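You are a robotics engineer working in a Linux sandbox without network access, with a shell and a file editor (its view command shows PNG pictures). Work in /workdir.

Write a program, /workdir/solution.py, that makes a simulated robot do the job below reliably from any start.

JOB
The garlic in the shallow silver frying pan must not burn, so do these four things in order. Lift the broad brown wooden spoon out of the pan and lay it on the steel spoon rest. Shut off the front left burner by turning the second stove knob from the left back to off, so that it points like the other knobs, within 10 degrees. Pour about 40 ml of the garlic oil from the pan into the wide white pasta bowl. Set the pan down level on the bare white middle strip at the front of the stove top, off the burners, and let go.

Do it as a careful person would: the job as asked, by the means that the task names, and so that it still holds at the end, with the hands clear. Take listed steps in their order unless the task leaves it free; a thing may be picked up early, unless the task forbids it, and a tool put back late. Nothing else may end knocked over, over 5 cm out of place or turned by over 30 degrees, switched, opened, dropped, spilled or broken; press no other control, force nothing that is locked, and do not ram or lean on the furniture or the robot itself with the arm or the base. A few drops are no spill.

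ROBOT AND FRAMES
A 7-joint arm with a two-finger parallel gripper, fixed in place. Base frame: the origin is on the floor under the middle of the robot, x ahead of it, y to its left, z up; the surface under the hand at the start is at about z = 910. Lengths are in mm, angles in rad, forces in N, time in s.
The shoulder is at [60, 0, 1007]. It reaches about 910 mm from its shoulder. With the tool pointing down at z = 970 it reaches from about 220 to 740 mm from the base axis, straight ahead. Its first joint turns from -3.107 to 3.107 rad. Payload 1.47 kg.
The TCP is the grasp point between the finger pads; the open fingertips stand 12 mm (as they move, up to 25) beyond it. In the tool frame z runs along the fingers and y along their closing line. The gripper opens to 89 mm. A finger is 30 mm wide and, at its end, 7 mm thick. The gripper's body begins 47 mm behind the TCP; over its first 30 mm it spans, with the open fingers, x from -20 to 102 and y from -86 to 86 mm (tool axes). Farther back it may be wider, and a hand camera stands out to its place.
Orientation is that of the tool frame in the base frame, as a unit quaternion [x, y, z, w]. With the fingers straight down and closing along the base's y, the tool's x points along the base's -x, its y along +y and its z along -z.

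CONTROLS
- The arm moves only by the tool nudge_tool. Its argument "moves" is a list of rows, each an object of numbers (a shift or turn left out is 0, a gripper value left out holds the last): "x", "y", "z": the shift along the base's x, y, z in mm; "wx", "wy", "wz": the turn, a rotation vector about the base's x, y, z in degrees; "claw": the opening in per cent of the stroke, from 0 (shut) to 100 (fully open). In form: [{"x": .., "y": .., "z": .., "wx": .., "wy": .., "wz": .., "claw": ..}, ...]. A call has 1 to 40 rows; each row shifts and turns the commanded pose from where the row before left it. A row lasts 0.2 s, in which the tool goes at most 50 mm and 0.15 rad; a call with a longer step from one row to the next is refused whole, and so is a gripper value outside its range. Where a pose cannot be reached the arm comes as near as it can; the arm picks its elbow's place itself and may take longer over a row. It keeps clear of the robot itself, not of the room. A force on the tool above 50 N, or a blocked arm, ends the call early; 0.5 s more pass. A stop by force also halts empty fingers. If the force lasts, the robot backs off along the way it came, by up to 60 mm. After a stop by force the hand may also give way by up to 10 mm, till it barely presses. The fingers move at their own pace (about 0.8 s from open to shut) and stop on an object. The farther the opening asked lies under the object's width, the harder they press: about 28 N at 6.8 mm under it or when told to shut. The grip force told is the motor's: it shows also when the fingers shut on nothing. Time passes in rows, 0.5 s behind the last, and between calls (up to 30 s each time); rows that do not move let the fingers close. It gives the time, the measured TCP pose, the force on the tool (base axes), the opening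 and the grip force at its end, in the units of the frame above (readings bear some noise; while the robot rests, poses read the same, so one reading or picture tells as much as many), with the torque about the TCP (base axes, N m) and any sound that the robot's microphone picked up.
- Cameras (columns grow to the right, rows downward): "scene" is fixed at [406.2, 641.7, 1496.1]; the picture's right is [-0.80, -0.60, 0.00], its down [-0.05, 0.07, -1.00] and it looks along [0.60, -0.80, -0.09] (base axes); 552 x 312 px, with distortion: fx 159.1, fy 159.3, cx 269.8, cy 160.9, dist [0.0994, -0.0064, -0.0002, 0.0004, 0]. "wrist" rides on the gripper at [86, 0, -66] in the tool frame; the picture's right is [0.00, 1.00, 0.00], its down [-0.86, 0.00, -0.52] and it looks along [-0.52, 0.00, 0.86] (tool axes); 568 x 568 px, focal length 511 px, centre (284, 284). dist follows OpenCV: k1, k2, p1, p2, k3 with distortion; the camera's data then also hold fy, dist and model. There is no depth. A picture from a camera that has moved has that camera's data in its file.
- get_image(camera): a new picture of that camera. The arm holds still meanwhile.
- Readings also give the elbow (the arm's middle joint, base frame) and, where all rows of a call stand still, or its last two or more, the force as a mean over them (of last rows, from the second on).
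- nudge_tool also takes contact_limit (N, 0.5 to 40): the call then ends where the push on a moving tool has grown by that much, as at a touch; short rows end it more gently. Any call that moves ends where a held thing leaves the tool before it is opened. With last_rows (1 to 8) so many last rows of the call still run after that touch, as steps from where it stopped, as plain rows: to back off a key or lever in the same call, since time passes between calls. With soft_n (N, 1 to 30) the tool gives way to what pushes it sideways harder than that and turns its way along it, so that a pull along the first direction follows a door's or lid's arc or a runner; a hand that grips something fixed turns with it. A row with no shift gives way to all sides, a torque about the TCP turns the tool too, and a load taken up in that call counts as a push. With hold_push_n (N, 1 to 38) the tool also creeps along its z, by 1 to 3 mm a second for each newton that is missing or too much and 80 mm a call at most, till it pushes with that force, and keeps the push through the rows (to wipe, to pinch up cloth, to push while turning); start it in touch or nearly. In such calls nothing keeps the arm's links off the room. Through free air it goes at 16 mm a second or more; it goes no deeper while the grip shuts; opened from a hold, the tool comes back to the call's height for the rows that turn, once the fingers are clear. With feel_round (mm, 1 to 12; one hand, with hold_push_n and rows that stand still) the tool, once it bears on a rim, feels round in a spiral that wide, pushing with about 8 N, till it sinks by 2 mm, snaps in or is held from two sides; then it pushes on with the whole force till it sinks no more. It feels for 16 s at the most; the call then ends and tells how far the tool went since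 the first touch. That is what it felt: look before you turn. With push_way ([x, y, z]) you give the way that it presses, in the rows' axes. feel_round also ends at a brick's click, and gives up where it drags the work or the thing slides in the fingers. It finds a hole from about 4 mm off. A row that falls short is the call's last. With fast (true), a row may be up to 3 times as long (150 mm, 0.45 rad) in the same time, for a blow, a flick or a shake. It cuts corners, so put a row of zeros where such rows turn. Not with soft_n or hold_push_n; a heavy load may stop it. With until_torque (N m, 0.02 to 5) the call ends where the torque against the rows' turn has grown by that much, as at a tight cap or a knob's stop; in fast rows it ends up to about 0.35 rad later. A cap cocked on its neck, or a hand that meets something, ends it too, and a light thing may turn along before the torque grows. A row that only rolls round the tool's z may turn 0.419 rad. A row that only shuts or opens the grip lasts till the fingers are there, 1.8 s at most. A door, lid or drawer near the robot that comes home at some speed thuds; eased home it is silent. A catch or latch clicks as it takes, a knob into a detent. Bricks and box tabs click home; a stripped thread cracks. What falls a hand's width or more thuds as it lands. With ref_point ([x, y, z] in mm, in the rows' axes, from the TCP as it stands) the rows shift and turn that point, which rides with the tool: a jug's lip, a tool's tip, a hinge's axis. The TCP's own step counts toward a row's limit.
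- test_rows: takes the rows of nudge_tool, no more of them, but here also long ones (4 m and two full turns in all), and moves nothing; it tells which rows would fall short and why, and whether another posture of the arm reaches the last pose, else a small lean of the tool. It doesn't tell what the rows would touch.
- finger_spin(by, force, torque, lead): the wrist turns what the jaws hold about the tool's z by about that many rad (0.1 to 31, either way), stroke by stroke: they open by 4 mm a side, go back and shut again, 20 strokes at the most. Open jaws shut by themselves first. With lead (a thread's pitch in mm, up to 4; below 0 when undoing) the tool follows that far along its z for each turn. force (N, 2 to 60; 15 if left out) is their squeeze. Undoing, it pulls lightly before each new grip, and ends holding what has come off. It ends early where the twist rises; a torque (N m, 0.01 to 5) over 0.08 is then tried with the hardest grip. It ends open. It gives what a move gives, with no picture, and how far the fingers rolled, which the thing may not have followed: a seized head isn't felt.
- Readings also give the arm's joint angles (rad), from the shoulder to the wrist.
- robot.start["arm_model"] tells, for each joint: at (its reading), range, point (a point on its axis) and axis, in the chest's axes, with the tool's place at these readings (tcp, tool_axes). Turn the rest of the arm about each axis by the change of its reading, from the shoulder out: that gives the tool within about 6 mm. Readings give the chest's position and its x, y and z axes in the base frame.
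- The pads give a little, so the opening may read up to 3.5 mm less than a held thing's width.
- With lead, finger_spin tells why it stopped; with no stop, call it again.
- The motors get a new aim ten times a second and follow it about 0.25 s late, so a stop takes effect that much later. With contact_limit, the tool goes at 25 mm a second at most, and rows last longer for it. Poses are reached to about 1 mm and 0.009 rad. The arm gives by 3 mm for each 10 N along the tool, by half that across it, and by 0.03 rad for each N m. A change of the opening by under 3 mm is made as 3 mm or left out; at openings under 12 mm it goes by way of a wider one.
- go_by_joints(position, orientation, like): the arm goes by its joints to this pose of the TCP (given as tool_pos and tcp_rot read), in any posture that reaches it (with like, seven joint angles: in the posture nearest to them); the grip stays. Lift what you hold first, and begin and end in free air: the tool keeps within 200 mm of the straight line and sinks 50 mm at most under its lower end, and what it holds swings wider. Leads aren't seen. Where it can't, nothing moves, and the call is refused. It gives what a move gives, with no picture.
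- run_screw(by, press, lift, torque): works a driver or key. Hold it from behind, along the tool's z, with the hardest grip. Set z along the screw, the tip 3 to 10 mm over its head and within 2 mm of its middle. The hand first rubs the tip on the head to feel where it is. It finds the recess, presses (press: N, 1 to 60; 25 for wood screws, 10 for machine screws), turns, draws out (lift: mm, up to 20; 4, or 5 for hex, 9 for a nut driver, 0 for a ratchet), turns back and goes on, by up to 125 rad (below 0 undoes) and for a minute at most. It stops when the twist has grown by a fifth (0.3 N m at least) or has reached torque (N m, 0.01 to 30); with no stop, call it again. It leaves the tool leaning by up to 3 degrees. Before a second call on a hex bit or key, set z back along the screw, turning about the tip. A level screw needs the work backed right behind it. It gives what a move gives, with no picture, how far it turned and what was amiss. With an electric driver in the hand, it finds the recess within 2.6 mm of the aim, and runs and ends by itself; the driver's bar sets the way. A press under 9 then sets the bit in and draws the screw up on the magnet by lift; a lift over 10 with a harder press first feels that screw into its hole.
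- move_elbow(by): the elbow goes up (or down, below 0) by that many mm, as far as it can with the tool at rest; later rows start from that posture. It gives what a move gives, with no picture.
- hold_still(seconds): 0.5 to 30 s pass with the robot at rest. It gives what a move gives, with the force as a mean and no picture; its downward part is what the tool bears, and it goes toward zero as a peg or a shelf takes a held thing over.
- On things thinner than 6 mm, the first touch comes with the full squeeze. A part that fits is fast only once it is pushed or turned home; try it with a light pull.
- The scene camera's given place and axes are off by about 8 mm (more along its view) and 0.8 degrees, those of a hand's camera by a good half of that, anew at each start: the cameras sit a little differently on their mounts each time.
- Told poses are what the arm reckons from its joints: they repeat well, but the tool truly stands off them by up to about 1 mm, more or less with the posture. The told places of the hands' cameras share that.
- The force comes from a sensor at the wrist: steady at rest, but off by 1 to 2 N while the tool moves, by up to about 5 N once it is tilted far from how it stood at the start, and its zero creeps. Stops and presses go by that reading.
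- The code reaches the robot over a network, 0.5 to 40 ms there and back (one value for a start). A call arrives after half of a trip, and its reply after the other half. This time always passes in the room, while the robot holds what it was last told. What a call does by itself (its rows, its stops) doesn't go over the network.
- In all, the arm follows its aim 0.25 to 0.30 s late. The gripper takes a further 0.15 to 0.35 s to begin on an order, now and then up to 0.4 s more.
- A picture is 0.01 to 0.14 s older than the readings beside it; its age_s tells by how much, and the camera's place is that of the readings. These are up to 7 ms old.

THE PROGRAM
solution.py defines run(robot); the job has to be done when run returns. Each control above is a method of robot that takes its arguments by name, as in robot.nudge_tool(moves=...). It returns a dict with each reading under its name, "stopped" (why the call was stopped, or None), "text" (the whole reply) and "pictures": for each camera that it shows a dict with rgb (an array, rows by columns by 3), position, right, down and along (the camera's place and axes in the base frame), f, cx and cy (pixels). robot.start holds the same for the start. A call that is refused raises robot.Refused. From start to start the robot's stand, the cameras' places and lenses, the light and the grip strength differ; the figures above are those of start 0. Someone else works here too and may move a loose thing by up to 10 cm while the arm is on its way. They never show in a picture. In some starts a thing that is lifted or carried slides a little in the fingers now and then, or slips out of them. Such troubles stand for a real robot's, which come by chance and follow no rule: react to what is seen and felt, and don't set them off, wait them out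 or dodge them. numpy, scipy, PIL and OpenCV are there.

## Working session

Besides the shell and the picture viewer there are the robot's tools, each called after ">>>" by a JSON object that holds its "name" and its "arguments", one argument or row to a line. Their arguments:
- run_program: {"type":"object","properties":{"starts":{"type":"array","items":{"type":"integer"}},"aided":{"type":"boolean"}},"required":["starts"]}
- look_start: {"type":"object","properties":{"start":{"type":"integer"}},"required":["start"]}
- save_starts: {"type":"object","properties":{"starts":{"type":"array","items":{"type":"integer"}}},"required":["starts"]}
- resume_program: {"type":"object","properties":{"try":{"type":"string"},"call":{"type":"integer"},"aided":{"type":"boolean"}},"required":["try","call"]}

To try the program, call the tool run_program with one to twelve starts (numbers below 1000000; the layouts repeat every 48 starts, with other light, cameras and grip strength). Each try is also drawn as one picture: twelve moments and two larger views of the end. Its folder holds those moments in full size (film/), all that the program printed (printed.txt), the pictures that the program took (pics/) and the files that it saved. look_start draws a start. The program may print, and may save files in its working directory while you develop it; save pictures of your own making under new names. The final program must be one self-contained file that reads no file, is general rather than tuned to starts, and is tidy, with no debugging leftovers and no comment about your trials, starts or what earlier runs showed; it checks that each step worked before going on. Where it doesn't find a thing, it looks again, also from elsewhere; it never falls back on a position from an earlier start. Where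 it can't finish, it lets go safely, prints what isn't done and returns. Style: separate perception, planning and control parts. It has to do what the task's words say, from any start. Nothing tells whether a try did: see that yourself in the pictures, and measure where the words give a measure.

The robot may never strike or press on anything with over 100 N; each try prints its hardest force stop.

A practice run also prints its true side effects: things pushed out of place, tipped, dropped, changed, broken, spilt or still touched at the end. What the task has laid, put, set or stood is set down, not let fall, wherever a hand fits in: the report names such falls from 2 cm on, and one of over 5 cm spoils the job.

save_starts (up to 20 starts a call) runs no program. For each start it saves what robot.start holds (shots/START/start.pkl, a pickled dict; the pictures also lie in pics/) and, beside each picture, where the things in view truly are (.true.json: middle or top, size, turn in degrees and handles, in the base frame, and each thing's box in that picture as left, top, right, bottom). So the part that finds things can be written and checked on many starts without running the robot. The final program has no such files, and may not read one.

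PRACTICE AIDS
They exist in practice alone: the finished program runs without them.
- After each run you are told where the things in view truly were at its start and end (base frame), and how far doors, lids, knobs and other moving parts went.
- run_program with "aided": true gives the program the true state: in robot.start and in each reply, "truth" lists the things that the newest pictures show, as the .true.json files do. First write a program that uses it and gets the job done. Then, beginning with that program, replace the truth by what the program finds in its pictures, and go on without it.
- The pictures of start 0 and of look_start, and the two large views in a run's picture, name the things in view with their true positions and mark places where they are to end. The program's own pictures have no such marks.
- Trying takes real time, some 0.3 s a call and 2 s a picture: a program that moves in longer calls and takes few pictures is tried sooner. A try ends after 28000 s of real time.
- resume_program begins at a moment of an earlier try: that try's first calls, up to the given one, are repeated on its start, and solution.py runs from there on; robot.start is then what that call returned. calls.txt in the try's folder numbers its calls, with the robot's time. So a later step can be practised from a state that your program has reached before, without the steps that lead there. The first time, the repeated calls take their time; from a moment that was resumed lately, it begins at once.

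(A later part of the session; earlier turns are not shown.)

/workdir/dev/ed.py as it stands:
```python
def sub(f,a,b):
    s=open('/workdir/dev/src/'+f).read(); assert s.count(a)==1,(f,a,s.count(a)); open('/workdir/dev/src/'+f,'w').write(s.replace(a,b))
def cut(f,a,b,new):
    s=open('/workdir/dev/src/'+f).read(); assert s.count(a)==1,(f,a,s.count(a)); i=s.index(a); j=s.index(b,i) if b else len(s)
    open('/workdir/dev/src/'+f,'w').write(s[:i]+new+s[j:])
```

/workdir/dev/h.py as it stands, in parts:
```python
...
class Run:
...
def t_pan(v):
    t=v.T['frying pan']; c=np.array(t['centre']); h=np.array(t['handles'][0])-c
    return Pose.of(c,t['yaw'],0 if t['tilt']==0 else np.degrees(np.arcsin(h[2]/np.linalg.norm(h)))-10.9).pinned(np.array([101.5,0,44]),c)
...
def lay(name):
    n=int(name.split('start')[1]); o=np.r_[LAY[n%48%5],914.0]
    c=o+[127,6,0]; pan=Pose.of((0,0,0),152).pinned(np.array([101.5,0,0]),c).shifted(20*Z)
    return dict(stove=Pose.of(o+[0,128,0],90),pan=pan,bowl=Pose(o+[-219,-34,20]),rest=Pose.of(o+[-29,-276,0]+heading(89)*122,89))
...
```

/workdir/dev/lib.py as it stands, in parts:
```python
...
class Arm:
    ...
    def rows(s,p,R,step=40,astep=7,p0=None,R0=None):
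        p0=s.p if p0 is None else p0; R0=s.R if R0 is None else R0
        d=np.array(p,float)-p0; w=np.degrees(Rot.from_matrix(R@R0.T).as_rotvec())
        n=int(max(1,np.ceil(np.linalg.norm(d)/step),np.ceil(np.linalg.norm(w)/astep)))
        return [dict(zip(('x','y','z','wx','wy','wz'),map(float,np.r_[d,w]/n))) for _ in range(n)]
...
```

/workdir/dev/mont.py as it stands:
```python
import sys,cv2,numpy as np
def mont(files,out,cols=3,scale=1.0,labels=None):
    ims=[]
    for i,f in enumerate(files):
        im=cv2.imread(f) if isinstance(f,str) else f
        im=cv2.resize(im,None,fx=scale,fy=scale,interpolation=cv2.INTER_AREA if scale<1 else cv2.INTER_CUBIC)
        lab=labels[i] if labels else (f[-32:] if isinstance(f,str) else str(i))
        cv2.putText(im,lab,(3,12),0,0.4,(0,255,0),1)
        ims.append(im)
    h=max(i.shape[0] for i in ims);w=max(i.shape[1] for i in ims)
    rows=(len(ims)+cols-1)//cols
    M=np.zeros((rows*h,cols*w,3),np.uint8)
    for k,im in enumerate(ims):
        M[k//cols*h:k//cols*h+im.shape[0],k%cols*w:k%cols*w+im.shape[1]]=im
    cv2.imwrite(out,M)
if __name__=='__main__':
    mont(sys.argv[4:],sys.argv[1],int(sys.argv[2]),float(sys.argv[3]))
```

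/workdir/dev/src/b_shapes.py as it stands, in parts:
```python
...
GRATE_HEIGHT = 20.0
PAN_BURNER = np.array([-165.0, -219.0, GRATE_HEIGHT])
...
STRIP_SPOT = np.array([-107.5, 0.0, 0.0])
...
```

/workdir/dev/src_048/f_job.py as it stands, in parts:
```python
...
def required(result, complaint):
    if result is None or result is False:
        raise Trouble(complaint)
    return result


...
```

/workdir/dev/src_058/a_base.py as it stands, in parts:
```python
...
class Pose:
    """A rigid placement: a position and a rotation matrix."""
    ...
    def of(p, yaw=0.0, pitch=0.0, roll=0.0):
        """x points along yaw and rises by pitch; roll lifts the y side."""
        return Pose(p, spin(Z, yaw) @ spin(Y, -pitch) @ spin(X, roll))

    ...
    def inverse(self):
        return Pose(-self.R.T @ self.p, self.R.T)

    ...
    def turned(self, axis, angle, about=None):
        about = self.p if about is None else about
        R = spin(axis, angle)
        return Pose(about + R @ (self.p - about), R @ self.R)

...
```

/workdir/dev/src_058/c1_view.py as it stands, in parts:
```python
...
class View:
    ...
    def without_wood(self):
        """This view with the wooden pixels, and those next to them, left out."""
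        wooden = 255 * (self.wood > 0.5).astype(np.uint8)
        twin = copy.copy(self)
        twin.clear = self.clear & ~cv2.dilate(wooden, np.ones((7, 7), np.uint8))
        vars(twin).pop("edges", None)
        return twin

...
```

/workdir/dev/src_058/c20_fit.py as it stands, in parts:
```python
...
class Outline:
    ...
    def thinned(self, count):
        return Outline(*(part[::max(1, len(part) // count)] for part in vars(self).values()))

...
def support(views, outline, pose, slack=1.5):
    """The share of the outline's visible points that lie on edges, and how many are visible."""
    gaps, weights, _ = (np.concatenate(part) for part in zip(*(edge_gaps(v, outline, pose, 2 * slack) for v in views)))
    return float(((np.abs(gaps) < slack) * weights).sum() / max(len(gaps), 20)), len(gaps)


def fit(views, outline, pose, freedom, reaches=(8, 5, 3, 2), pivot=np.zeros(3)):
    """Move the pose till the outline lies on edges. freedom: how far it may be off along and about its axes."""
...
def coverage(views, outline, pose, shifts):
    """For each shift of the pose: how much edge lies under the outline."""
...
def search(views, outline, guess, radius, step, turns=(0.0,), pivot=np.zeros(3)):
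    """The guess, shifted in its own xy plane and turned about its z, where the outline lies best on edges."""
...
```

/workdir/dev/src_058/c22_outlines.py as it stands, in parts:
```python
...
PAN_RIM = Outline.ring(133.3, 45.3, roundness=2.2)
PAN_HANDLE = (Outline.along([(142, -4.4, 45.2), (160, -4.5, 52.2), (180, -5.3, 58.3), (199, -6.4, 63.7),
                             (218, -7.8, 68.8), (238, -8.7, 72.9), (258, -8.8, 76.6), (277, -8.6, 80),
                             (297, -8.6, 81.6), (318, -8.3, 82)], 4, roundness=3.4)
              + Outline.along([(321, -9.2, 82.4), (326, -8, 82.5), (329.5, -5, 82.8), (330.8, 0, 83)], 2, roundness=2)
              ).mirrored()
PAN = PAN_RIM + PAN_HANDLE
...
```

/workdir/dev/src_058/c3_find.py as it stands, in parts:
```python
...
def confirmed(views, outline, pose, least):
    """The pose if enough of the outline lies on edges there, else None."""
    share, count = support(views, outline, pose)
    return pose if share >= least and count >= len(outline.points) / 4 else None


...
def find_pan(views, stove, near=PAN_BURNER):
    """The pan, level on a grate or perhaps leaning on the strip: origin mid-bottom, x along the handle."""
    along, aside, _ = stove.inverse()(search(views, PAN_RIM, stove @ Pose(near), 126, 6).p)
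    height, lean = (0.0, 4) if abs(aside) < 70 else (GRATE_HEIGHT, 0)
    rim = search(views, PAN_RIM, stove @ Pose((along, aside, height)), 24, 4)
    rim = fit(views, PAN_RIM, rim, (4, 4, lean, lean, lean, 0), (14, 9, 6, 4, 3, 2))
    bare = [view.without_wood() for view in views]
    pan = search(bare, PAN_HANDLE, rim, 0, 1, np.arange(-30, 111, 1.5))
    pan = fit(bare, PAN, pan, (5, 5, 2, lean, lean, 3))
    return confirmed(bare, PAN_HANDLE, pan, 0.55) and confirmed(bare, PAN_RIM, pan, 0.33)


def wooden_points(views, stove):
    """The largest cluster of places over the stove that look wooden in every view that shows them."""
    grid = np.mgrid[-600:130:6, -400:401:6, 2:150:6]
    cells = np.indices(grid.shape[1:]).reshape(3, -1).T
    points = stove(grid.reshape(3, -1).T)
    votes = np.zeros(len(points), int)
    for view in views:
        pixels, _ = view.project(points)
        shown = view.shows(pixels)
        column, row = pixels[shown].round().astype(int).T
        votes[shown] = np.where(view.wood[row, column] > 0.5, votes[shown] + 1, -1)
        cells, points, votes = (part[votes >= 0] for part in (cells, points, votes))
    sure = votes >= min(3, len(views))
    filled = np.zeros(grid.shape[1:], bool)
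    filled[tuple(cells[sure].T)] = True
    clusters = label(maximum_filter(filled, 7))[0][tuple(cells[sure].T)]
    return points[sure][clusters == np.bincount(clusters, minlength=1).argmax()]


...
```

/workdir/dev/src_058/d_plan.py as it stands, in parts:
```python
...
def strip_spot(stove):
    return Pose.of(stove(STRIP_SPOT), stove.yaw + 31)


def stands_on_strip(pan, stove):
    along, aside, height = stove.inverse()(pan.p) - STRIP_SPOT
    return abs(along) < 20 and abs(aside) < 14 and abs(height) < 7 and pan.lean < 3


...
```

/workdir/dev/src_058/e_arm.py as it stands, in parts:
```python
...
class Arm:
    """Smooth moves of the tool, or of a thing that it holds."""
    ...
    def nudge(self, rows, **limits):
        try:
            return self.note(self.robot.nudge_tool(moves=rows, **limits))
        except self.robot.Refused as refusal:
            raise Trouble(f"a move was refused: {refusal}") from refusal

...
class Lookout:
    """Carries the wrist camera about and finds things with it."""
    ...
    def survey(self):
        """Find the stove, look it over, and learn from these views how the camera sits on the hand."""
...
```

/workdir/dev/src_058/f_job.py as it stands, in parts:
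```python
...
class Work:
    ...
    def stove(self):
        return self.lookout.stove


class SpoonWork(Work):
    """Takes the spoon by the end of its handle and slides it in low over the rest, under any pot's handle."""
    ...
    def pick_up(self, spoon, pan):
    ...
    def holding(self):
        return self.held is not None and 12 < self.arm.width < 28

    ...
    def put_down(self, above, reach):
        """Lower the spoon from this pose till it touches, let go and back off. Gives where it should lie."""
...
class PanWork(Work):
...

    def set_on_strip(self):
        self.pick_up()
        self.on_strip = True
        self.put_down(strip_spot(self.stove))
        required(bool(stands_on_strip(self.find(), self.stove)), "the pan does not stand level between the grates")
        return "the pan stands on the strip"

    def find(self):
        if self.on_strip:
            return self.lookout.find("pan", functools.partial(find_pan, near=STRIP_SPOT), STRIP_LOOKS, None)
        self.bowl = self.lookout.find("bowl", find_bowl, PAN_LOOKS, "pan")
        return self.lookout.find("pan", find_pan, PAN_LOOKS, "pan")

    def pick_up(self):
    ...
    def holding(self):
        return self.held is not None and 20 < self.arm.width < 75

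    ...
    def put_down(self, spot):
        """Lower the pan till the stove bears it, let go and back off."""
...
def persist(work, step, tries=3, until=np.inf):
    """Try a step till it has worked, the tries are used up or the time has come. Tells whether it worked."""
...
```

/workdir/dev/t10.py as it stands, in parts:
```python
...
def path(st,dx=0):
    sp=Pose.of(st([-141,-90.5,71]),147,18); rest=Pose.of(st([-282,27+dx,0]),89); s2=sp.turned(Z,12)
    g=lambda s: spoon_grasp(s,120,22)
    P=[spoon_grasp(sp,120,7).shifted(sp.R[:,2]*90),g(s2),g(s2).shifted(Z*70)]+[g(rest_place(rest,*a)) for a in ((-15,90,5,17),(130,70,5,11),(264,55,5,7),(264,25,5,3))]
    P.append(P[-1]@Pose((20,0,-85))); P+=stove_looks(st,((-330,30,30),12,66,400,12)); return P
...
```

View /tmp/m.png

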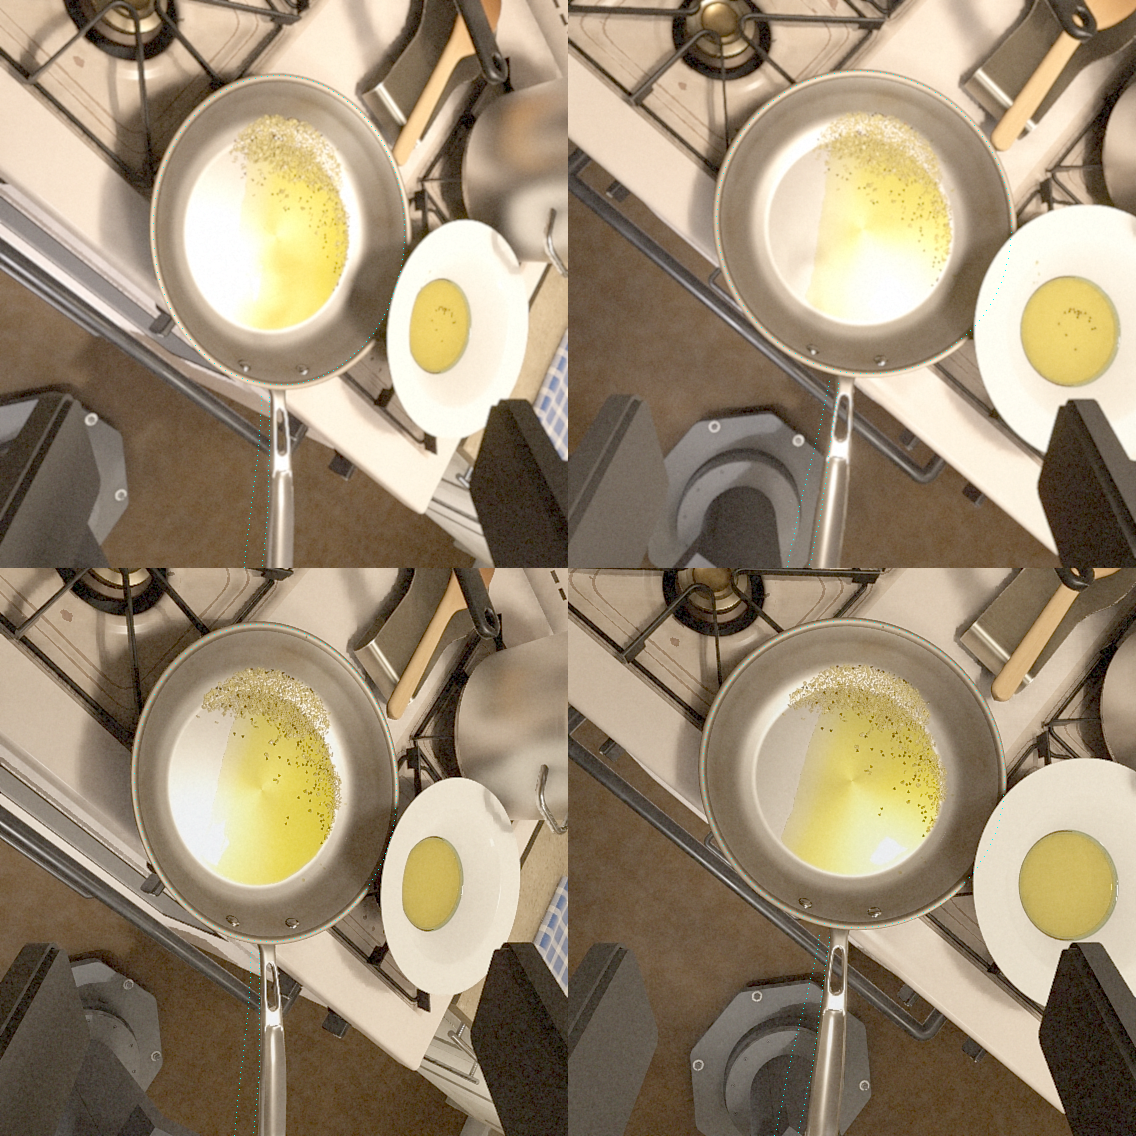

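```bash
cd /workdir/dev; cat > t58.py <<'E'
import h
from h import *
for name,a in (('058_start117',51),('058_start114',-2),('058_start112',-2),('058_start118',-2)):
    r=Run(name); V=r.v; stove=lay(name)['stove']
    W=V[a:][:2]
    rim=search(W,PAN_RIM,stove@Pose(STRIP_SPOT),24,4); rim=fit(W,PAN_RIM,rim,(4,4,4,4,4,0),(14,9,6,4,3,2))
    print(name,rim.p,rim.lean,[t['tilt'] for t in W[1].r['truth'] if t['name']=='frying pan'],t_pan(W[1]).p,t_pan(W[1]).yaw)
    for turn in np.arange(22.5,38,1.5):
        p=rim.turned(rim.R[:,2],turn)
        f=fit(W,PAN_HANDLE,p,(1,1,0,0,0,1.5),(10,7,5,3,2))
        g=fit(W,PAN,p,(5,5,2,4,4,1.5),(4,3,2))
        print('  %.1f cov %.1f sup %.2f | fit %.1f %.2f | narrow %.1f %.2f'%(p.yaw,coverage(W,PAN_HANDLE.thinned(50),p,np.zeros((1,3)))[0],support(W,PAN_HANDLE,p)[0],f.yaw,support(W,PAN_HANDLE,f)[0],g.yaw,support(W,PAN_HANDLE,g)[0]))
E
python3 t58.py
```

```text
058_start117 [ 275.6 -516.9  911.7] 1.7420958770705812 [0] [ 277.3 -513.   914. ] 121.0
  112.5 cov -1.7 sup 0.36 | fit 112.2 0.32 | narrow 112.5 0.32
  114.0 cov 0.2 sup 0.23 | fit 115.5 0.40 | narrow 114.1 0.21
  115.5 cov 9.0 sup 0.40 | fit 115.6 0.40 | narrow 115.6 0.40
  117.0 cov 11.2 sup 0.39 | fit 116.5 0.47 | narrow 117.1 0.53
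  118.5 cov 10.3 sup 0.45 | fit 118.3 0.51 | narrow 118.3 0.50
  120.0 cov 11.5 sup 0.29 | fit 121.0 0.44 | narrow 120.7 0.52
  121.5 cov 19.7 sup 0.36 | fit 121.1 0.47 | narrow 121.2 0.49
  123.0 cov 16.2 sup 0.46 | fit 122.2 0.45 | narrow 123.0 0.46
  124.5 cov 10.5 sup 0.37 | fit 124.2 0.45 | narrow 124.1 0.46
  126.0 cov 11.0 sup 0.44 | fit 126.2 0.41 | narrow 126.4 0.51
  127.5 cov 9.8 sup 0.30 | fit 126.9 0.38 | narrow 127.6 0.34
058_start114 [ 382.3 -463.6  913. ] 0.4199116400125282 [0] [ 383.8 -462.1  914. ] 122.0
  112.5 cov -3.5 sup 0.35 | fit 112.1 0.41 | narrow 112.4 0.37
  114.0 cov -2.2 sup 0.40 | fit 114.4 0.37 | narrow 113.9 0.41
  115.5 cov 5.0 sup 0.39 | fit 116.5 0.61 | narrow 115.4 0.38
  117.0 cov 10.6 sup 0.54 | fit 116.6 0.69 | narrow 116.8 0.62
  118.5 cov 8.8 sup 0.44 | fit 118.6 0.48 | narrow 118.6 0.46
  120.0 cov 7.6 sup 0.28 | fit 119.2 0.51 | narrow 120.0 0.30
  121.5 cov 20.1 sup 0.50 | fit 121.8 0.69 | narrow 121.8 0.69
  123.0 cov 16.6 sup 0.46 | fit 121.9 0.69 | narrow 122.9 0.46
  124.5 cov 11.1 sup 0.54 | fit 124.5 0.54 | narrow 124.5 0.55
  126.0 cov 8.9 sup 0.36 | fit 126.7 0.46 | narrow 126.2 0.33
  127.5 cov 11.3 sup 0.53 | fit 127.6 0.48 | narrow 127.6 0.48
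058_start112 [ 279.5 -518.3  913.2] 0.9022668400470485 [0] [ 279.8 -516.9  914. ] 119.99999999999999
  112.5 cov 0.2 sup 0.12 | fit 112.8 0.11 | narrow 112.0 0.19
  114.0 cov 9.3 sup 0.20 | fit 114.6 0.50 | narrow 114.5 0.48
  115.5 cov 10.8 sup 0.33 | fit 114.8 0.51 | narrow 115.2 0.41
  117.0 cov 10.0 sup 0.37 | fit 117.1 0.37 | narrow 117.0 0.35
  118.5 cov 9.8 sup 0.21 | fit 120.0 0.65 | narrow 118.8 0.24
  120.0 cov 22.6 sup 0.65 | fit 120.2 0.59 | narrow 119.8 0.65
  121.5 cov 14.8 sup 0.31 | fit 120.3 0.54 | narrow 121.2 0.33
  123.0 cov 9.8 sup 0.31 | fit 122.8 0.38 | narrow 122.6 0.37
  124.5 cov 8.9 sup 0.27 | fit 125.2 0.42 | narrow 124.5 0.27
  126.0 cov 10.0 sup 0.36 | fit 125.7 0.39 | narrow 125.7 0.41
  127.5 cov 2.8 sup 0.18 | fit 125.8 0.36 | narrow 127.1 0.15
058_start118 [ 325.6 -418.9  910.2] 0.3773347477941075 [0] [ 326.8 -413.9  914. ] 119.99999999999999
  112.5 cov -0.1 sup 0.31 | fit 112.5 0.31 | narrow 112.6 0.30
  114.0 cov 7.6 sup 0.36 | fit 114.9 0.56 | narrow 114.5 0.46
  115.5 cov 9.2 sup 0.32 | fit 115.0 0.54 | narrow 115.2 0.48
  117.0 cov 7.9 sup 0.43 | fit 117.1 0.40 | narrow 117.2 0.43
  118.5 cov 9.5 sup 0.26 | fit 119.9 0.58 | narrow 118.6 0.38
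  120.0 cov 19.0 sup 0.57 | fit 120.0 0.56 | narrow 120.0 0.58
  121.5 cov 12.9 sup 0.39 | fit 121.5 0.39 | narrow 121.9 0.48
  123.0 cov 8.3 sup 0.48 | fit 123.0 0.47 | narrow 123.0 0.46
  124.5 cov 8.6 sup 0.38 | fit 125.1 0.47 | narrow 124.8 0.39
  126.0 cov 8.1 sup 0.28 | fit 125.7 0.35 | narrow 126.3 0.38
  127.5 cov 2.1 sup 0.25 | fit 126.5 0.43 | narrow 127.6 0.28
```

```bash
cd /workdir/dev; cat > t59.py <<'E'
import h
from h import *
import multiprocessing as mp
def one(name):
    r=Run(name); V=r.v; L=lay(name); stove=L['stove']; out=[]
    sets=[]
    i=[k for k,v in enumerate(V) if v.tag.endswith('look_over')]
    if i: sets.append(('survey',V[i[-1]-4:i[-1]+1],PAN_BURNER))
    p=[k for k,v in enumerate(V) if v.tag.startswith('pick_up<pour')]
    if p: sets.append(('pan',V[p[0]-3:p[0]],PAN_BURNER))
    if V[-1].tag=='visit<find' and len(V)>38: sets.append(('strip',V[-2:],STRIP_SPOT))
    for tag,W,near in sets:
        along, aside, _ = stove.inverse()(search(W, PAN_RIM, stove @ Pose(near), 126, 6).p)
        height, lean = (0.0, 4) if abs(aside) < 70 else (GRATE_HEIGHT, 0)
        rim = search(W, PAN_RIM, stove @ Pose((along, aside, height)), 24, 4)
        rim = fit(W, PAN_RIM, rim, (4, 4, lean, lean, lean, 0), (14, 9, 6, 4, 3, 2))
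        B=[w.without_wood() for w in W]; T=np.arange(-30,111,0.75)
        sc=np.array([coverage(B,PAN_HANDLE,rim@Pose.of((0,0,0),t),np.zeros((1,3)))[0] for t in T]); b=sc.argmax()
        pan=fit(B,PAN,rim@Pose.of((0,0,0),T[b]),(5,5,2,lean,lean,1),(5,3,2))
        s,n=support(B,PAN_HANDLE,pan); tr=t_pan(W[-1]) if 'frying pan' in W[-1].T else L['pan']
        out.append('%s %-6s dyaw %5.1f dp %s cov %.0f other %.0f ratio %.2f perpt %.2f sup %.2f n %d'%(name,tag,pan.yaw-tr.yaw,pan.p-tr.p,sc[b],sc[abs(T-T[b])>8].max(),sc[b]/sc[abs(T-T[b])>8].max(),sc[b]/n,s,n))
    return '\n'.join(out)
names=sorted(os.path.basename(d) for d in glob.glob('/workdir/runs/0[45]*') if os.path.exists(d+'/rec.pkl') and d.split('/')[-1]>='050')
with mp.Pool(2) as p:
    res='\n'.join(p.map(one,names)).splitlines()
for t in ('survey','pan ','strip'): print('\n'.join(l for l in res if ' '+t in l))
E
python3 t59.py
```

```text
050_start106 survey dyaw  -0.2 dp [-0.  -0.1 -0.6] cov 89 other 4 ratio 20.38 perpt 0.30 sup 0.88 n 299
050_start107 survey dyaw  -0.4 dp [-0.2 -2.   0.6] cov 86 other 4 ratio 21.24 perpt 0.31 sup 0.87 n 280
050_start108 survey dyaw  -0.3 dp [ 0.2 -1.  -0.3] cov 76 other 8 ratio 10.09 perpt 0.29 sup 0.87 n 266
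050_start109 survey dyaw  -0.2 dp [ 0.2 -0.1 -0.3] cov 72 other 6 ratio 12.08 perpt 0.28 sup 0.88 n 263
050_start110 survey dyaw  -0.4 dp [-0.6 -1.4 -0.1] cov 87 other 5 ratio 16.70 perpt 0.30 sup 0.90 n 287
050_start111 survey dyaw  -0.4 dp [-0.5 -2.2  0.1] cov 81 other 5 ratio 15.75 perpt 0.30 sup 0.86 n 271
051_start105 survey dyaw  -0.2 dp [ 0.  -0.5 -0.6] cov 83 other 6 ratio 14.48 perpt 0.29 sup 0.89 n 292
051_start106 survey dyaw  -0.2 dp [ 0.  -0.4  0. ] cov 88 other 4 ratio 21.18 perpt 0.29 sup 0.91 n 301
051_start109 survey dyaw  -0.3 dp [-0.2 -0.2 -0.8] cov 77 other 6 ratio 12.03 perpt 0.28 sup 0.84 n 269
051_start110 survey dyaw  -0.4 dp [ 0.6 -1.6  1.1] cov 83 other 5 ratio 15.19 perpt 0.29 sup 0.77 n 287
051_start111 survey dyaw  -0.3 dp [-0.4 -1.8  0.4] cov 78 other 5 ratio 15.99 perpt 0.29 sup 0.88 n 271
058_start112 survey dyaw  -0.3 dp [ 0.1 -1.   0.4] cov 77 other 4 ratio 19.16 perpt 0.27 sup 0.88 n 286
058_start113 survey dyaw   0.1 dp [ 1.6  1.5 -0.5] cov 83 other 8 ratio 10.54 perpt 0.29 sup 0.86 n 285
058_start114 survey dyaw  -0.3 dp [-1.4 -0.9  0.4] cov 74 other 6 ratio 12.52 perpt 0.29 sup 0.90 n 261
058_start115 survey dyaw  -0.3 dp [-0.9 -1.2 -0.3] cov 84 other 6 ratio 13.88 perpt 0.30 sup 0.90 n 280
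058_start116 survey dyaw  -0.3 dp [-0.6  0.1 -0.2] cov 77 other 5 ratio 16.71 perpt 0.29 sup 0.80 n 266
058_start117 survey dyaw  -0.0 dp [-1.4 -1.9  0.3] cov 80 other 7 ratio 12.03 perpt 0.28 sup 0.92 n 284
058_start118 survey dyaw  -0.4 dp [-0.9 -1.7 -1.3] cov 81 other 7 ratio 11.19 perpt 0.30 sup 0.89 n 272
058_start119 survey dyaw  -0.2 dp [-0.3 -0.2 -0. ] cov 71 other 5 ratio 13.51 perpt 0.27 sup 0.92 n 266
050_start107 pan    dyaw  -0.4 dp [-0.4 -1.9  0.7] cov 88 other 5 ratio 17.92 perpt 0.37 sup 0.88 n 241
050_start108 pan    dyaw  -0.3 dp [-0.1 -0.7  0.2] cov 87 other 8 ratio 11.29 perpt 0.36 sup 0.92 n 242
050_start109 pan    dyaw  -0.2 dp [-0.7 -0.1 -0.7] cov 84 other 7 ratio 11.79 perpt 0.35 sup 0.93 n 243
050_start110 pan    dyaw  -0.5 dp [-1.  -1.5 -0.5] cov 85 other 7 ratio 12.42 perpt 0.34 sup 0.81 n 252
051_start105 pan    dyaw  -0.4 dp [-0.8 -0.9 -0.2] cov 87 other 8 ratio 10.96 perpt 0.36 sup 0.88 n 241
051_start106 pan    dyaw  -0.3 dp [ 0.  -1.3  0.4] cov 88 other 7 ratio 12.57 perpt 0.35 sup 0.85 n 249
051_start109 pan    dyaw  -0.3 dp [-1.1 -0.2 -0.1] cov 88 other 7 ratio 11.95 perpt 0.36 sup 0.89 n 246
051_start110 pan    dyaw  -0.5 dp [ 0.7 -1.9 -0.3] cov 86 other 7 ratio 12.80 perpt 0.34 sup 0.73 n 253
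051_start111 pan    dyaw  -0.4 dp [-0.6 -2.   1. ] cov 90 other 8 ratio 11.23 perpt 0.37 sup 0.86 n 243
058_start112 pan    dyaw  -0.3 dp [-0.4 -0.5  1. ] cov 84 other 7 ratio 12.82 perpt 0.34 sup 0.87 n 245
058_start113 pan    dyaw   0.1 dp [ 0.9  1.9 -0.9] cov 84 other 9 ratio 9.35 perpt 0.35 sup 0.88 n 240
058_start114 pan    dyaw  -0.3 dp [-1.6 -0.7  0.6] cov 85 other 7 ratio 11.81 perpt 0.34 sup 0.97 n 250
058_start115 pan    dyaw  -0.3 dp [-1.2 -1.4  0. ] cov 89 other 8 ratio 11.83 perpt 0.37 sup 0.94 n 243
058_start116 pan    dyaw  -0.4 dp [-1.2 -0.1  0.1] cov 90 other 8 ratio 11.15 perpt 0.37 sup 0.90 n 244
058_start117 pan    dyaw   0.5 dp [-0.2 -1.3  1.1] cov 72 other 5 ratio 15.90 perpt 0.35 sup 0.91 n 207
058_start118 pan    dyaw  -0.4 dp [-1.3 -1.5  1. ] cov 89 other 8 ratio 11.23 perpt 0.37 sup 0.83 n 243
058_start119 pan    dyaw  -0.2 dp [-0.5 -0.6  0.6] cov 81 other 6 ratio 14.52 perpt 0.34 sup 0.97 n 241
050_start106 strip  dyaw 254.5 dp [-605.1 -687.   912.6] cov 0 other 0 ratio nan perpt nan sup 0.00 n 0
050_start107 strip  dyaw   0.4 dp [-0.9 -2.  -0.2] cov 46 other 19 ratio 2.42 perpt 0.33 sup 0.64 n 138
050_start108 strip  dyaw  -0.0 dp [-0.5 -1.7 -0.7] cov 45 other 20 ratio 2.21 perpt 0.32 sup 0.63 n 141
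050_start109 strip  dyaw  -0.4 dp [-1.6 -0.  -2.4] cov 47 other 19 ratio 2.43 perpt 0.33 sup 0.56 n 140
050_start110 strip  dyaw  -0.6 dp [-2.4 -0.6 -1.7] cov 40 other 19 ratio 2.08 perpt 0.30 sup 0.60 n 131
050_start111 strip  dyaw 243.9 dp [-496.2 -459.3  902.1] cov 3 other 0 ratio 124.81 perpt 0.07 sup 0.32 n 40
051_start105 strip  dyaw  -1.0 dp [-2.5 -0.8 -1.6] cov 44 other 21 ratio 2.07 perpt 0.33 sup 0.57 n 135
051_start106 strip  dyaw   0.2 dp [-0.7 -0.7 -0. ] cov 42 other 19 ratio 2.18 perpt 0.34 sup 0.57 n 125
051_start109 strip  dyaw   0.2 dp [-0.4 -0.1 -0.8] cov 47 other 19 ratio 2.44 perpt 0.33 sup 0.61 n 142
051_start110 strip  dyaw  -0.2 dp [ 1.1 -1.6 -0.7] cov 39 other 19 ratio 2.03 perpt 0.29 sup 0.62 n 133
051_start111 strip  dyaw   0.1 dp [ 0.3 -2.1  0.3] cov 48 other 20 ratio 2.40 perpt 0.33 sup 0.65 n 145
058_start112 strip  dyaw  -0.1 dp [-0.7 -1.2 -0.2] cov 44 other 18 ratio 2.48 perpt 0.31 sup 0.63 n 141
058_start113 strip  dyaw  -0.2 dp [-0.9  0.1 -2.2] cov 45 other 20 ratio 2.28 perpt 0.34 sup 0.62 n 133
058_start114 strip  dyaw  -0.2 dp [-1.5 -1.5 -1.1] cov 43 other 19 ratio 2.26 perpt 0.30 sup 0.70 n 146
058_start115 strip  dyaw  -0.2 dp [-1.5 -1.  -3.8] cov 43 other 18 ratio 2.39 perpt 0.32 sup 0.51 n 133
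058_start116 strip  dyaw  -0.3 dp [-1.9 -1.1 -0.6] cov 45 other 19 ratio 2.30 perpt 0.31 sup 0.59 n 142
058_start117 strip  dyaw  -0.3 dp [-3.4 -2.5 -0.8] cov 44 other 20 ratio 2.21 perpt 0.33 sup 0.56 n 135
058_start118 strip  dyaw   0.0 dp [-1.3 -5.2 -4.2] cov 38 other 21 ratio 1.77 perpt 0.28 sup 0.59 n 133
058_start119 strip  dyaw   0.4 dp [-0.  -4.3 -4.4] cov 42 other 18 ratio 2.36 perpt 0.30 sup 0.51 n 142/workdir/dev/t59.py:21: RuntimeWarning: invalid value encountered in scalar divide
  out.append('%s %-6s dyaw %5.1f dp %s cov %.0f other %.0f ratio %.2f perpt %.2f sup %.2f n %d'%(name,tag,pan.yaw-tr.yaw,pan.p-tr.p,sc[b],sc[abs(T-T[b])>8].max(),sc[b]/sc[abs(T-T[b])>8].max(),sc[b]/n,s,n))
```

```bash
cd /workdir/dev; python3 - <<'E'
from ed import *
cut('c3_find.py','''    pan = search(bare, PAN_HANDLE, rim, 0''','''

def wooden_points''','''    turned = [rim @ Pose.of((0, 0, 0), turn) for turn in np.arange(-30, 111, 0.75)]
    scores = [coverage(bare, PAN_HANDLE, pose, np.zeros((1, 3)))[0] for pose in turned]
    if max(scores) < 0.25 * len(PAN_HANDLE.points):
        return None
    pan = fit(bare, PAN, turned[np.argmax(scores)], (5, 5, 2, lean, lean, 1), (5, 3, 2))
    return confirmed(bare, PAN_RIM, pan, 0.33)
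''')
cut('f_job.py','''    def set_on_strip(self):''','''    def find(self):''','''    def set_on_strip(self):
        if not self.stands():
            self.pick_up()
            self.on_strip = True
            self.put_down(strip_spot(self.stove))
            required(self.stands(), "the pan does not stand level between the grates")
        return "the pan stands on the strip"

    def stands(self):
        return self.on_strip and not self.holding() and bool(stands_on_strip(self.find(), self.stove))

''')
E
python3 -c "
from h import *
print(len(PAN_HANDLE.points))"
cat > tail_drop.py <<'E'
DROPS={}
def run(robot):
    arm=Arm(robot); lookout=Lookout(robot,arm); lookout.survey()
    spoon=SpoonWork(arm,lookout)
    key=int(round((lookout.stove.p[0]-281)/50)),int(round((-307-lookout.stove.p[1])/50))
    which,share={(0,0):(2,0.5),(0,2):(2,0.95),(1,0):(3,0.3),(2,1):(3,0.6),(1,1):(2,0.75)}[key]
    state=dict(n=0); nudge=arm.nudge
    def dropping(rows,**k):
        if spoon.holding() and state['n']<which:
            state['n']+=1
            if state['n']==which:
                nudge(rows[:int(len(rows)*share)]); nudge([{'claw':34}]); nudge([{'claw':0}])
                print('dropped at',which,share,arm.pose.p.round(),arm.time); return 'the held thing left the tool'
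        return nudge(rows,**k)
    arm.nudge=dropping
    persist(spoon,spoon.lay_on_rest); print(arm.time)
E
python3 build.py drop log
```

```text
104
1420 lines
```

>>> {"name": "run_program", "arguments": {
  "starts": [111,112,113,114,115],
  "aided": true
}}

```text
start 111: the program ran to its end; ended at 129 s after 99 calls; force stops 0; side effects: spoon rest was pushed out of place; wooden spoon was dropped, not set down; picture: runs/059_start111/film.png
truly, at the start (base frame, mm): wooden spoon middle [369.0, -452.0, 985.0], turned 147.0 degrees; spoon rest middle [252.0, -711.0, 930.0], turned -91.0 degrees; front left burner knob middle [485.0, -303.0, 838.0], turned to 90.0 degrees (shut 0.0, open 165.0); frying pan middle [408.0, -429.0, 978.0], turned 152.0 degrees; pasta bowl middle [62.0, -469.0, 956.0], turned 180.0 degrees; stove middle strip top [281.0, -435.0, 914.0], turned 180.0 degrees; burner grate middle [62.0, -473.0, 922.0], turned 180.0 degrees; back right burner knob middle [-19.0, -303.0, 838.0], turned to 0.0 degrees (shut 0.0, open 165.0); front right burner knob middle [81.0, -303.0, 838.0], turned to 0.0 degrees (shut 0.0, open 165.0); stock pot lid middle [62.0, -699.0, 1094.0], turned -90.0 degrees
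truly, at the end (base frame, mm): wooden spoon middle [233.0, -654.0, 919.0], turned 93.0 degrees; spoon rest middle [266.0, -797.0, 935.0], turned -78.0 degrees; front left burner knob middle [485.0, -303.0, 838.0], turned to 90.0 degrees (shut 0.0, open 165.0); frying pan middle [398.0, -527.0, 978.0], turned -164.0 degrees; pasta bowl middle [61.0, -469.0, 956.0], turned -180.0 degrees; stove middle strip top [281.0, -435.0, 914.0], turned 180.0 degrees; stock pot lid middle [62.0, -699.0, 1094.0], turned -90.0 degrees; burner grate middle [62.0, -473.0, 922.0], turned 180.0 degrees; stock pot middle [62.0, -699.0, 1003.0], turned -90.0 degrees; burner grate middle [62.0, -696.0, 922.0], turned 0.0 degrees; burner grate middle [500.0, -473.0, 922.0], turned 180.0 degrees; oven knob middle [283.0, -303.0, 838.0], turned to 0.0 degrees (shut 0.0, open 265.0); front right burner knob middle [81.0, -303.0, 838.0], turned to 0.0 degrees (shut 0.0, open 165.0); saucepan middle [424.0, -684.0, 993.0], turned 154.0 degrees; cast iron griddle middle [552.0, -700.0, 1027.0], turned 30.0 degrees; burner grate middle [500.0, -696.0, 922.0], turned 0.0 degrees
truly, parts that move: front left burner knob turns from 0 (shut) to 165 (open) degrees: 90 at the start, 90 to 90 on the way, 90 at the end; back right burner knob turns from 0 (shut) to 165 (open) degrees: 0 at the start, 0 to 0 on the way, 0 at the end; front right burner knob turns from 0 (shut) to 165 (open) degrees: 0 at the start, 0 to 0 on the way, 0 at the end; oven knob turns from 0 (shut) to 265 (open) degrees: 0 at the start, 0 to 0 on the way, 0 at the end; back left burner knob turns from 0 (shut) to 165 (open) degrees: 0 at the start, 0 to 0 on the way, 0 at the end; oven door turns from 0 (shut) to 88 (open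) degrees: -0 at the start, -0 to -0 on the way, -0 at the end
dropped at 2 0.5 [ 220. -335. 1094.] 39.7
Trouble: the held thing left the tool
Trouble: the arm does not reach its goal
Trouble: the spoon's handle points out of reach
129.2

start 112: the program ran to its end; ended at 138 s after 100 calls; force stops 0; side effects: none; picture: runs/059_start112/film.png
truly, at the start (base frame, mm): wooden spoon middle [369.0, -552.0, 985.0], turned 147.0 degrees; spoon rest middle [252.0, -811.0, 930.0], turned -91.0 degrees; front left burner knob middle [485.0, -403.0, 838.0], turned to 90.0 degrees (shut 0.0, open 165.0); frying pan middle [408.0, -529.0, 978.0], turned 152.0 degrees; pasta bowl middle [62.0, -569.0, 956.0], turned 180.0 degrees; stove middle strip top [281.0, -535.0, 914.0], turned 180.0 degrees; oven knob middle [283.0, -403.0, 838.0], turned to 0.0 degrees (shut 0.0, open 265.0)
truly, at the end (base frame, mm): wooden spoon middle [241.0, -797.0, 943.0], turned 96.0 degrees; spoon rest middle [257.0, -844.0, 930.0], turned -89.0 degrees; front left burner knob middle [485.0, -403.0, 838.0], turned to 90.0 degrees (shut 0.0, open 165.0); frying pan middle [408.0, -529.0, 978.0], turned 151.0 degrees; pasta bowl middle [62.0, -569.0, 956.0], turned 180.0 degrees; stove middle strip top [281.0, -535.0, 914.0], turned 180.0 degrees; stock pot lid middle [62.0, -799.0, 1094.0], turned -90.0 degrees; burner grate middle [62.0, -573.0, 922.0], turned 180.0 degrees; stock pot middle [62.0, -799.0, 1003.0], turned -90.0 degrees; burner grate middle [62.0, -796.0, 922.0], turned 0.0 degrees; burner grate middle [500.0, -573.0, 922.0], turned 180.0 degrees; saucepan middle [424.0, -784.0, 993.0], turned 154.0 degrees; oven knob middle [283.0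, -403.0, 838.0], turned to 0.0 degrees (shut 0.0, open 265.0); cast iron griddle middle [552.0, -800.0, 1027.0], turned 30.0 degrees
truly, parts that move: front left burner knob turns from 0 (shut) to 165 (open) degrees: 90 at the start, 90 to 90 on the way, 90 at the end; oven knob turns from 0 (shut) to 265 (open) degrees: 0 at the start, 0 to 0 on the way, 0 at the end; back left burner knob turns from 0 (shut) to 165 (open) degrees: 0 at the start, 0 to 0 on the way, 0 at the end; front right burner knob turns from 0 (shut) to 165 (open) degrees: 0 at the start, 0 to 0 on the way, 0 at the end; back right burner knob turns from 0 (shut) to 165 (open) degrees: 0 at the start, 0 to 0 on the way, 0 at the end; oven door turns from 0 (shut) to 88 (open) degrees: -0 at the start, -0 to -0 on the way, -0 at the end
dropped at 2 0.95 [ 216. -404. 1091.] 41.9
Trouble: the held thing left the tool
Trouble: the fingers missed the spoon
Done: the spoon lies on its rest
137.9

start 113: the program ran to its end; ended at 120 s after 90 calls; force stops 0; side effects: wooden spoon was let fall 5 cm into its place; picture: runs/059_start113/film.png
truly, at the start (base frame, mm): wooden spoon middle [419.0, -452.0, 985.0], turned 147.0 degrees; spoon rest middle [302.0, -711.0, 930.0], turned -91.0 degrees; front left burner knob middle [535.0, -303.0, 838.0], turned to 90.0 degrees (shut 0.0, open 165.0); frying pan middle [458.0, -429.0, 978.0], turned 152.0 degrees; pasta bowl middle [112.0, -469.0, 956.0], turned 180.0 degrees; stove middle strip top [331.0, -435.0, 914.0], turned 180.0 degrees; hood light knob middle [100.0, -421.0, 1655.0], turned to 90.0 degrees (shut 0.0, open 90.0); burner grate middle [112.0, -472.0, 922.0], turned 180.0 degrees; stock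 pot lid middle [112.0, -699.0, 1094.0], turned -90.0 degrees
truly, at the end (base frame, mm): wooden spoon middle [261.0, -487.0, 936.0], turned 100.0 degrees; spoon rest middle [302.0, -711.0, 930.0], turned -91.0 degrees; front left burner knob middle [535.0, -303.0, 838.0], turned to 90.0 degrees (shut 0.0, open 165.0); frying pan middle [459.0, -422.0, 978.0], turned 136.0 degrees; pasta bowl middle [112.0, -469.0, 956.0], turned 180.0 degrees; stove middle strip top [331.0, -435.0, 914.0], turned 180.0 degrees; oven knob middle [333.0, -303.0, 838.0], turned to 0.0 degrees (shut 0.0, open 265.0); front right burner knob middle [131.0, -303.0, 838.0], turned to 0.0 degrees (shut 0.0, open 165.0); burner grate middle [112.0, -472.0, 922.0], turned 180.0 degrees; back right burner knob middle [31.0, -303.0, 838.0], turned to 0.0 degrees (shut 0.0, open 165.0); burner grate middle [550.0, -473.0, 922.0], turned 180.0 degrees
truly, parts that move: front left burner knob turns from 0 (shut) to 165 (open) degrees: 90 at the start, 90 to 90 on the way, 90 at the end; hood light knob turns from 0 (shut) to 90 (open) degrees: 90 at the start, 90 to 90 on the way, 90 at the end; oven knob turns from 0 (shut) to 265 (open) degrees: 0 at the start, 0 to 0 on the way, 0 at the end; back left burner knob turns from 0 (shut) to 165 (open) degrees: 0 at the start, 0 to 0 on the way, 0 at the end; front right burner knob turns from 0 (shut) to 165 (open) degrees: 0 at the start, 0 to 0 on the way, 0 at the end; back right burner knob turns from 0 (shut) to 165 (open) degrees: 0 at the start, 0 to 0 on the way, 0 at the end
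dropped at 3 0.3 [ 271. -360. 1069.] 40.7
Trouble: the held thing left the tool
Trouble: the fingers missed the spoon
Trouble: the fingers missed the spoon
119.9

start 114: the program ran to its end; ended at 168 s after 133 calls; force stops 0; side effects: spoon rest was pushed out of place; wooden spoon was let fall 5 cm into its place; picture: runs/059_start114/film.png
truly, at the start (base frame, mm): wooden spoon middle [469.0, -502.0, 985.0], turned 147.0 degrees; spoon rest middle [352.0, -761.0, 930.0], turned -91.0 degrees; front left burner knob middle [585.0, -353.0, 838.0], turned to 90.0 degrees (shut 0.0, open 165.0); frying pan middle [508.0, -479.0, 978.0], turned 152.0 degrees; pasta bowl middle [162.0, -519.0, 956.0], turned 180.0 degrees; stove middle strip top [381.0, -485.0, 914.0], turned 180.0 degrees
truly, at the end (base frame, mm): wooden spoon middle [347.0, -804.0, 943.0], turned 98.0 degrees; spoon rest middle [359.0, -847.0, 930.0], turned -89.0 degrees; front left burner knob middle [585.0, -353.0, 838.0], turned to 90.0 degrees (shut 0.0, open 165.0); frying pan middle [507.0, -479.0, 978.0], turned 152.0 degrees; pasta bowl middle [162.0, -519.0, 956.0], turned 180.0 degrees; stove middle strip top [381.0, -485.0, 914.0], turned 180.0 degrees; stock pot lid middle [162.0, -749.0, 1094.0], turned -90.0 degrees; burner grate middle [162.0, -523.0, 922.0], turned 180.0 degrees; stock pot middle [162.0, -749.0, 1003.0], turned -90.0 degrees; burner grate middle [162.0, -746.0, 922.0], turned 0.0 degrees; burner grate middle [600.0, -523.0, 922.0], turned 180.0 degrees; oven knob middle [383.0, -353.0, 838.0], turned to 0.0 degrees (shut 0.0, open 265.0); saucepan middle [524.0, -734.0, 993.0], turned 154.0 degrees; cast iron griddle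 middle [652.0, -750.0, 1027.0], turned 30.0 degrees; front right burner knob middle [181.0, -353.0, 838.0], turned to 0.0 degrees (shut 0.0, open 165.0)
truly, parts that move: front left burner knob turns from 0 (shut) to 165 (open) degrees: 90 at the start, 90 to 90 on the way, 90 at the end; hood light knob turns from 0 (shut) to 90 (open) degrees: 90 at the start, 90 to 90 on the way, 90 at the end; oven knob turns from 0 (shut) to 265 (open) degrees: 0 at the start, 0 to 0 on the way, 0 at the end; back left burner knob turns from 0 (shut) to 165 (open) degrees: 0 at the start, 0 to 0 on the way, 0 at the end; front right burner knob turns from 0 (shut) to 165 (open) degrees: 0 at the start, 0 to 0 on the way, 0 at the end; back right burner knob turns from 0 (shut) to 165 (open) degrees: 0 at the start, 0 to 0 on the way, 0 at the end
dropped at 3 0.6 [ 326. -510. 1097.] 42.0
Trouble: the held thing left the tool
Trouble: stopped in row 5: the held thing left the tool; the commanded pose is now the measured one
Trouble: the spoon is not on its rest
168.3

start 115: the program ran to its end; ended at 124 s after 91 calls; force stops 0; side effects: none; picture: runs/059_start115/film.png
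truly, at the start (base frame, mm): wooden spoon middle [419.0, -502.0, 985.0], turned 147.0 degrees; spoon rest middle [302.0, -761.0, 930.0], turned -91.0 degrees; front left burner knob middle [535.0, -353.0, 838.0], turned to 90.0 degrees (shut 0.0, open 165.0); frying pan middle [458.0, -479.0, 978.0], turned 152.0 degrees; pasta bowl middle [112.0, -519.0, 956.0], turned 180.0 degrees; stove middle strip top [331.0, -485.0, 914.0], turned 180.0 degrees
truly, at the end (base frame, mm): wooden spoon middle [289.0, -758.0, 944.0], turned 94.0 degrees; spoon rest middle [302.0, -761.0, 930.0], turned -91.0 degrees; front left burner knob middle [535.0, -353.0, 838.0], turned to 90.0 degrees (shut 0.0, open 165.0); frying pan middle [458.0, -479.0, 978.0], turned 152.0 degrees; pasta bowl middle [112.0, -519.0, 956.0], turned 180.0 degrees; stove middle strip top [331.0, -485.0, 914.0], turned 180.0 degrees; stock pot lid middle [112.0, -749.0, 1094.0], turned -90.0 degrees; burner grate middle [112.0, -523.0, 922.0], turned 180.0 degrees; stock pot middle [112.0, -749.0, 1003.0], turned -90.0 degrees; burner grate middle [112.0, -746.0, 922.0], turned 0.0 degrees; burner grate middle [550.0, -523.0, 922.0], turned 180.0 degrees; oven knob middle [333.0, -353.0, 838.0], turned to 0.0 degrees (shut 0.0, open 265.0); saucepan middle [474.0, -734.0, 993.0], turned 154.0 degrees; cast iron griddle middle [602.0, -750.0, 1027.0], turned 30.0 degrees; front right burner knob middle [131.0, -353.0, 838.0], turned to 0.0 degrees (shut 0.0, open 165.0)
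truly, parts that move: front left burner knob turns from 0 (shut) to 165 (open) degrees: 90 at the start, 90 to 90 on the way, 90 at the end; oven knob turns from 0 (shut) to 265 (open) degrees: 0 at the start, 0 to 0 on the way, 0 at the end; back left burner knob turns from 0 (shut) to 165 (open) degrees: 0 at the start, 0 to 0 on the way, 0 at the end; front right burner knob turns from 0 (shut) to 165 (open) degrees: 0 at the start, 0 to 0 on the way, 0 at the end; back right burner knob turns from 0 (shut) to 165 (open) degrees: 0 at the start, 0 to 0 on the way, 0 at the end
Trouble: stopped in row 6: the held thing left the tool; the commanded pose is now the measured one
dropped at 2 0.75 [ 302. -456. 1093.] 71.3
Trouble: the held thing left the tool
Done: the spoon lies on its rest
123.5
```

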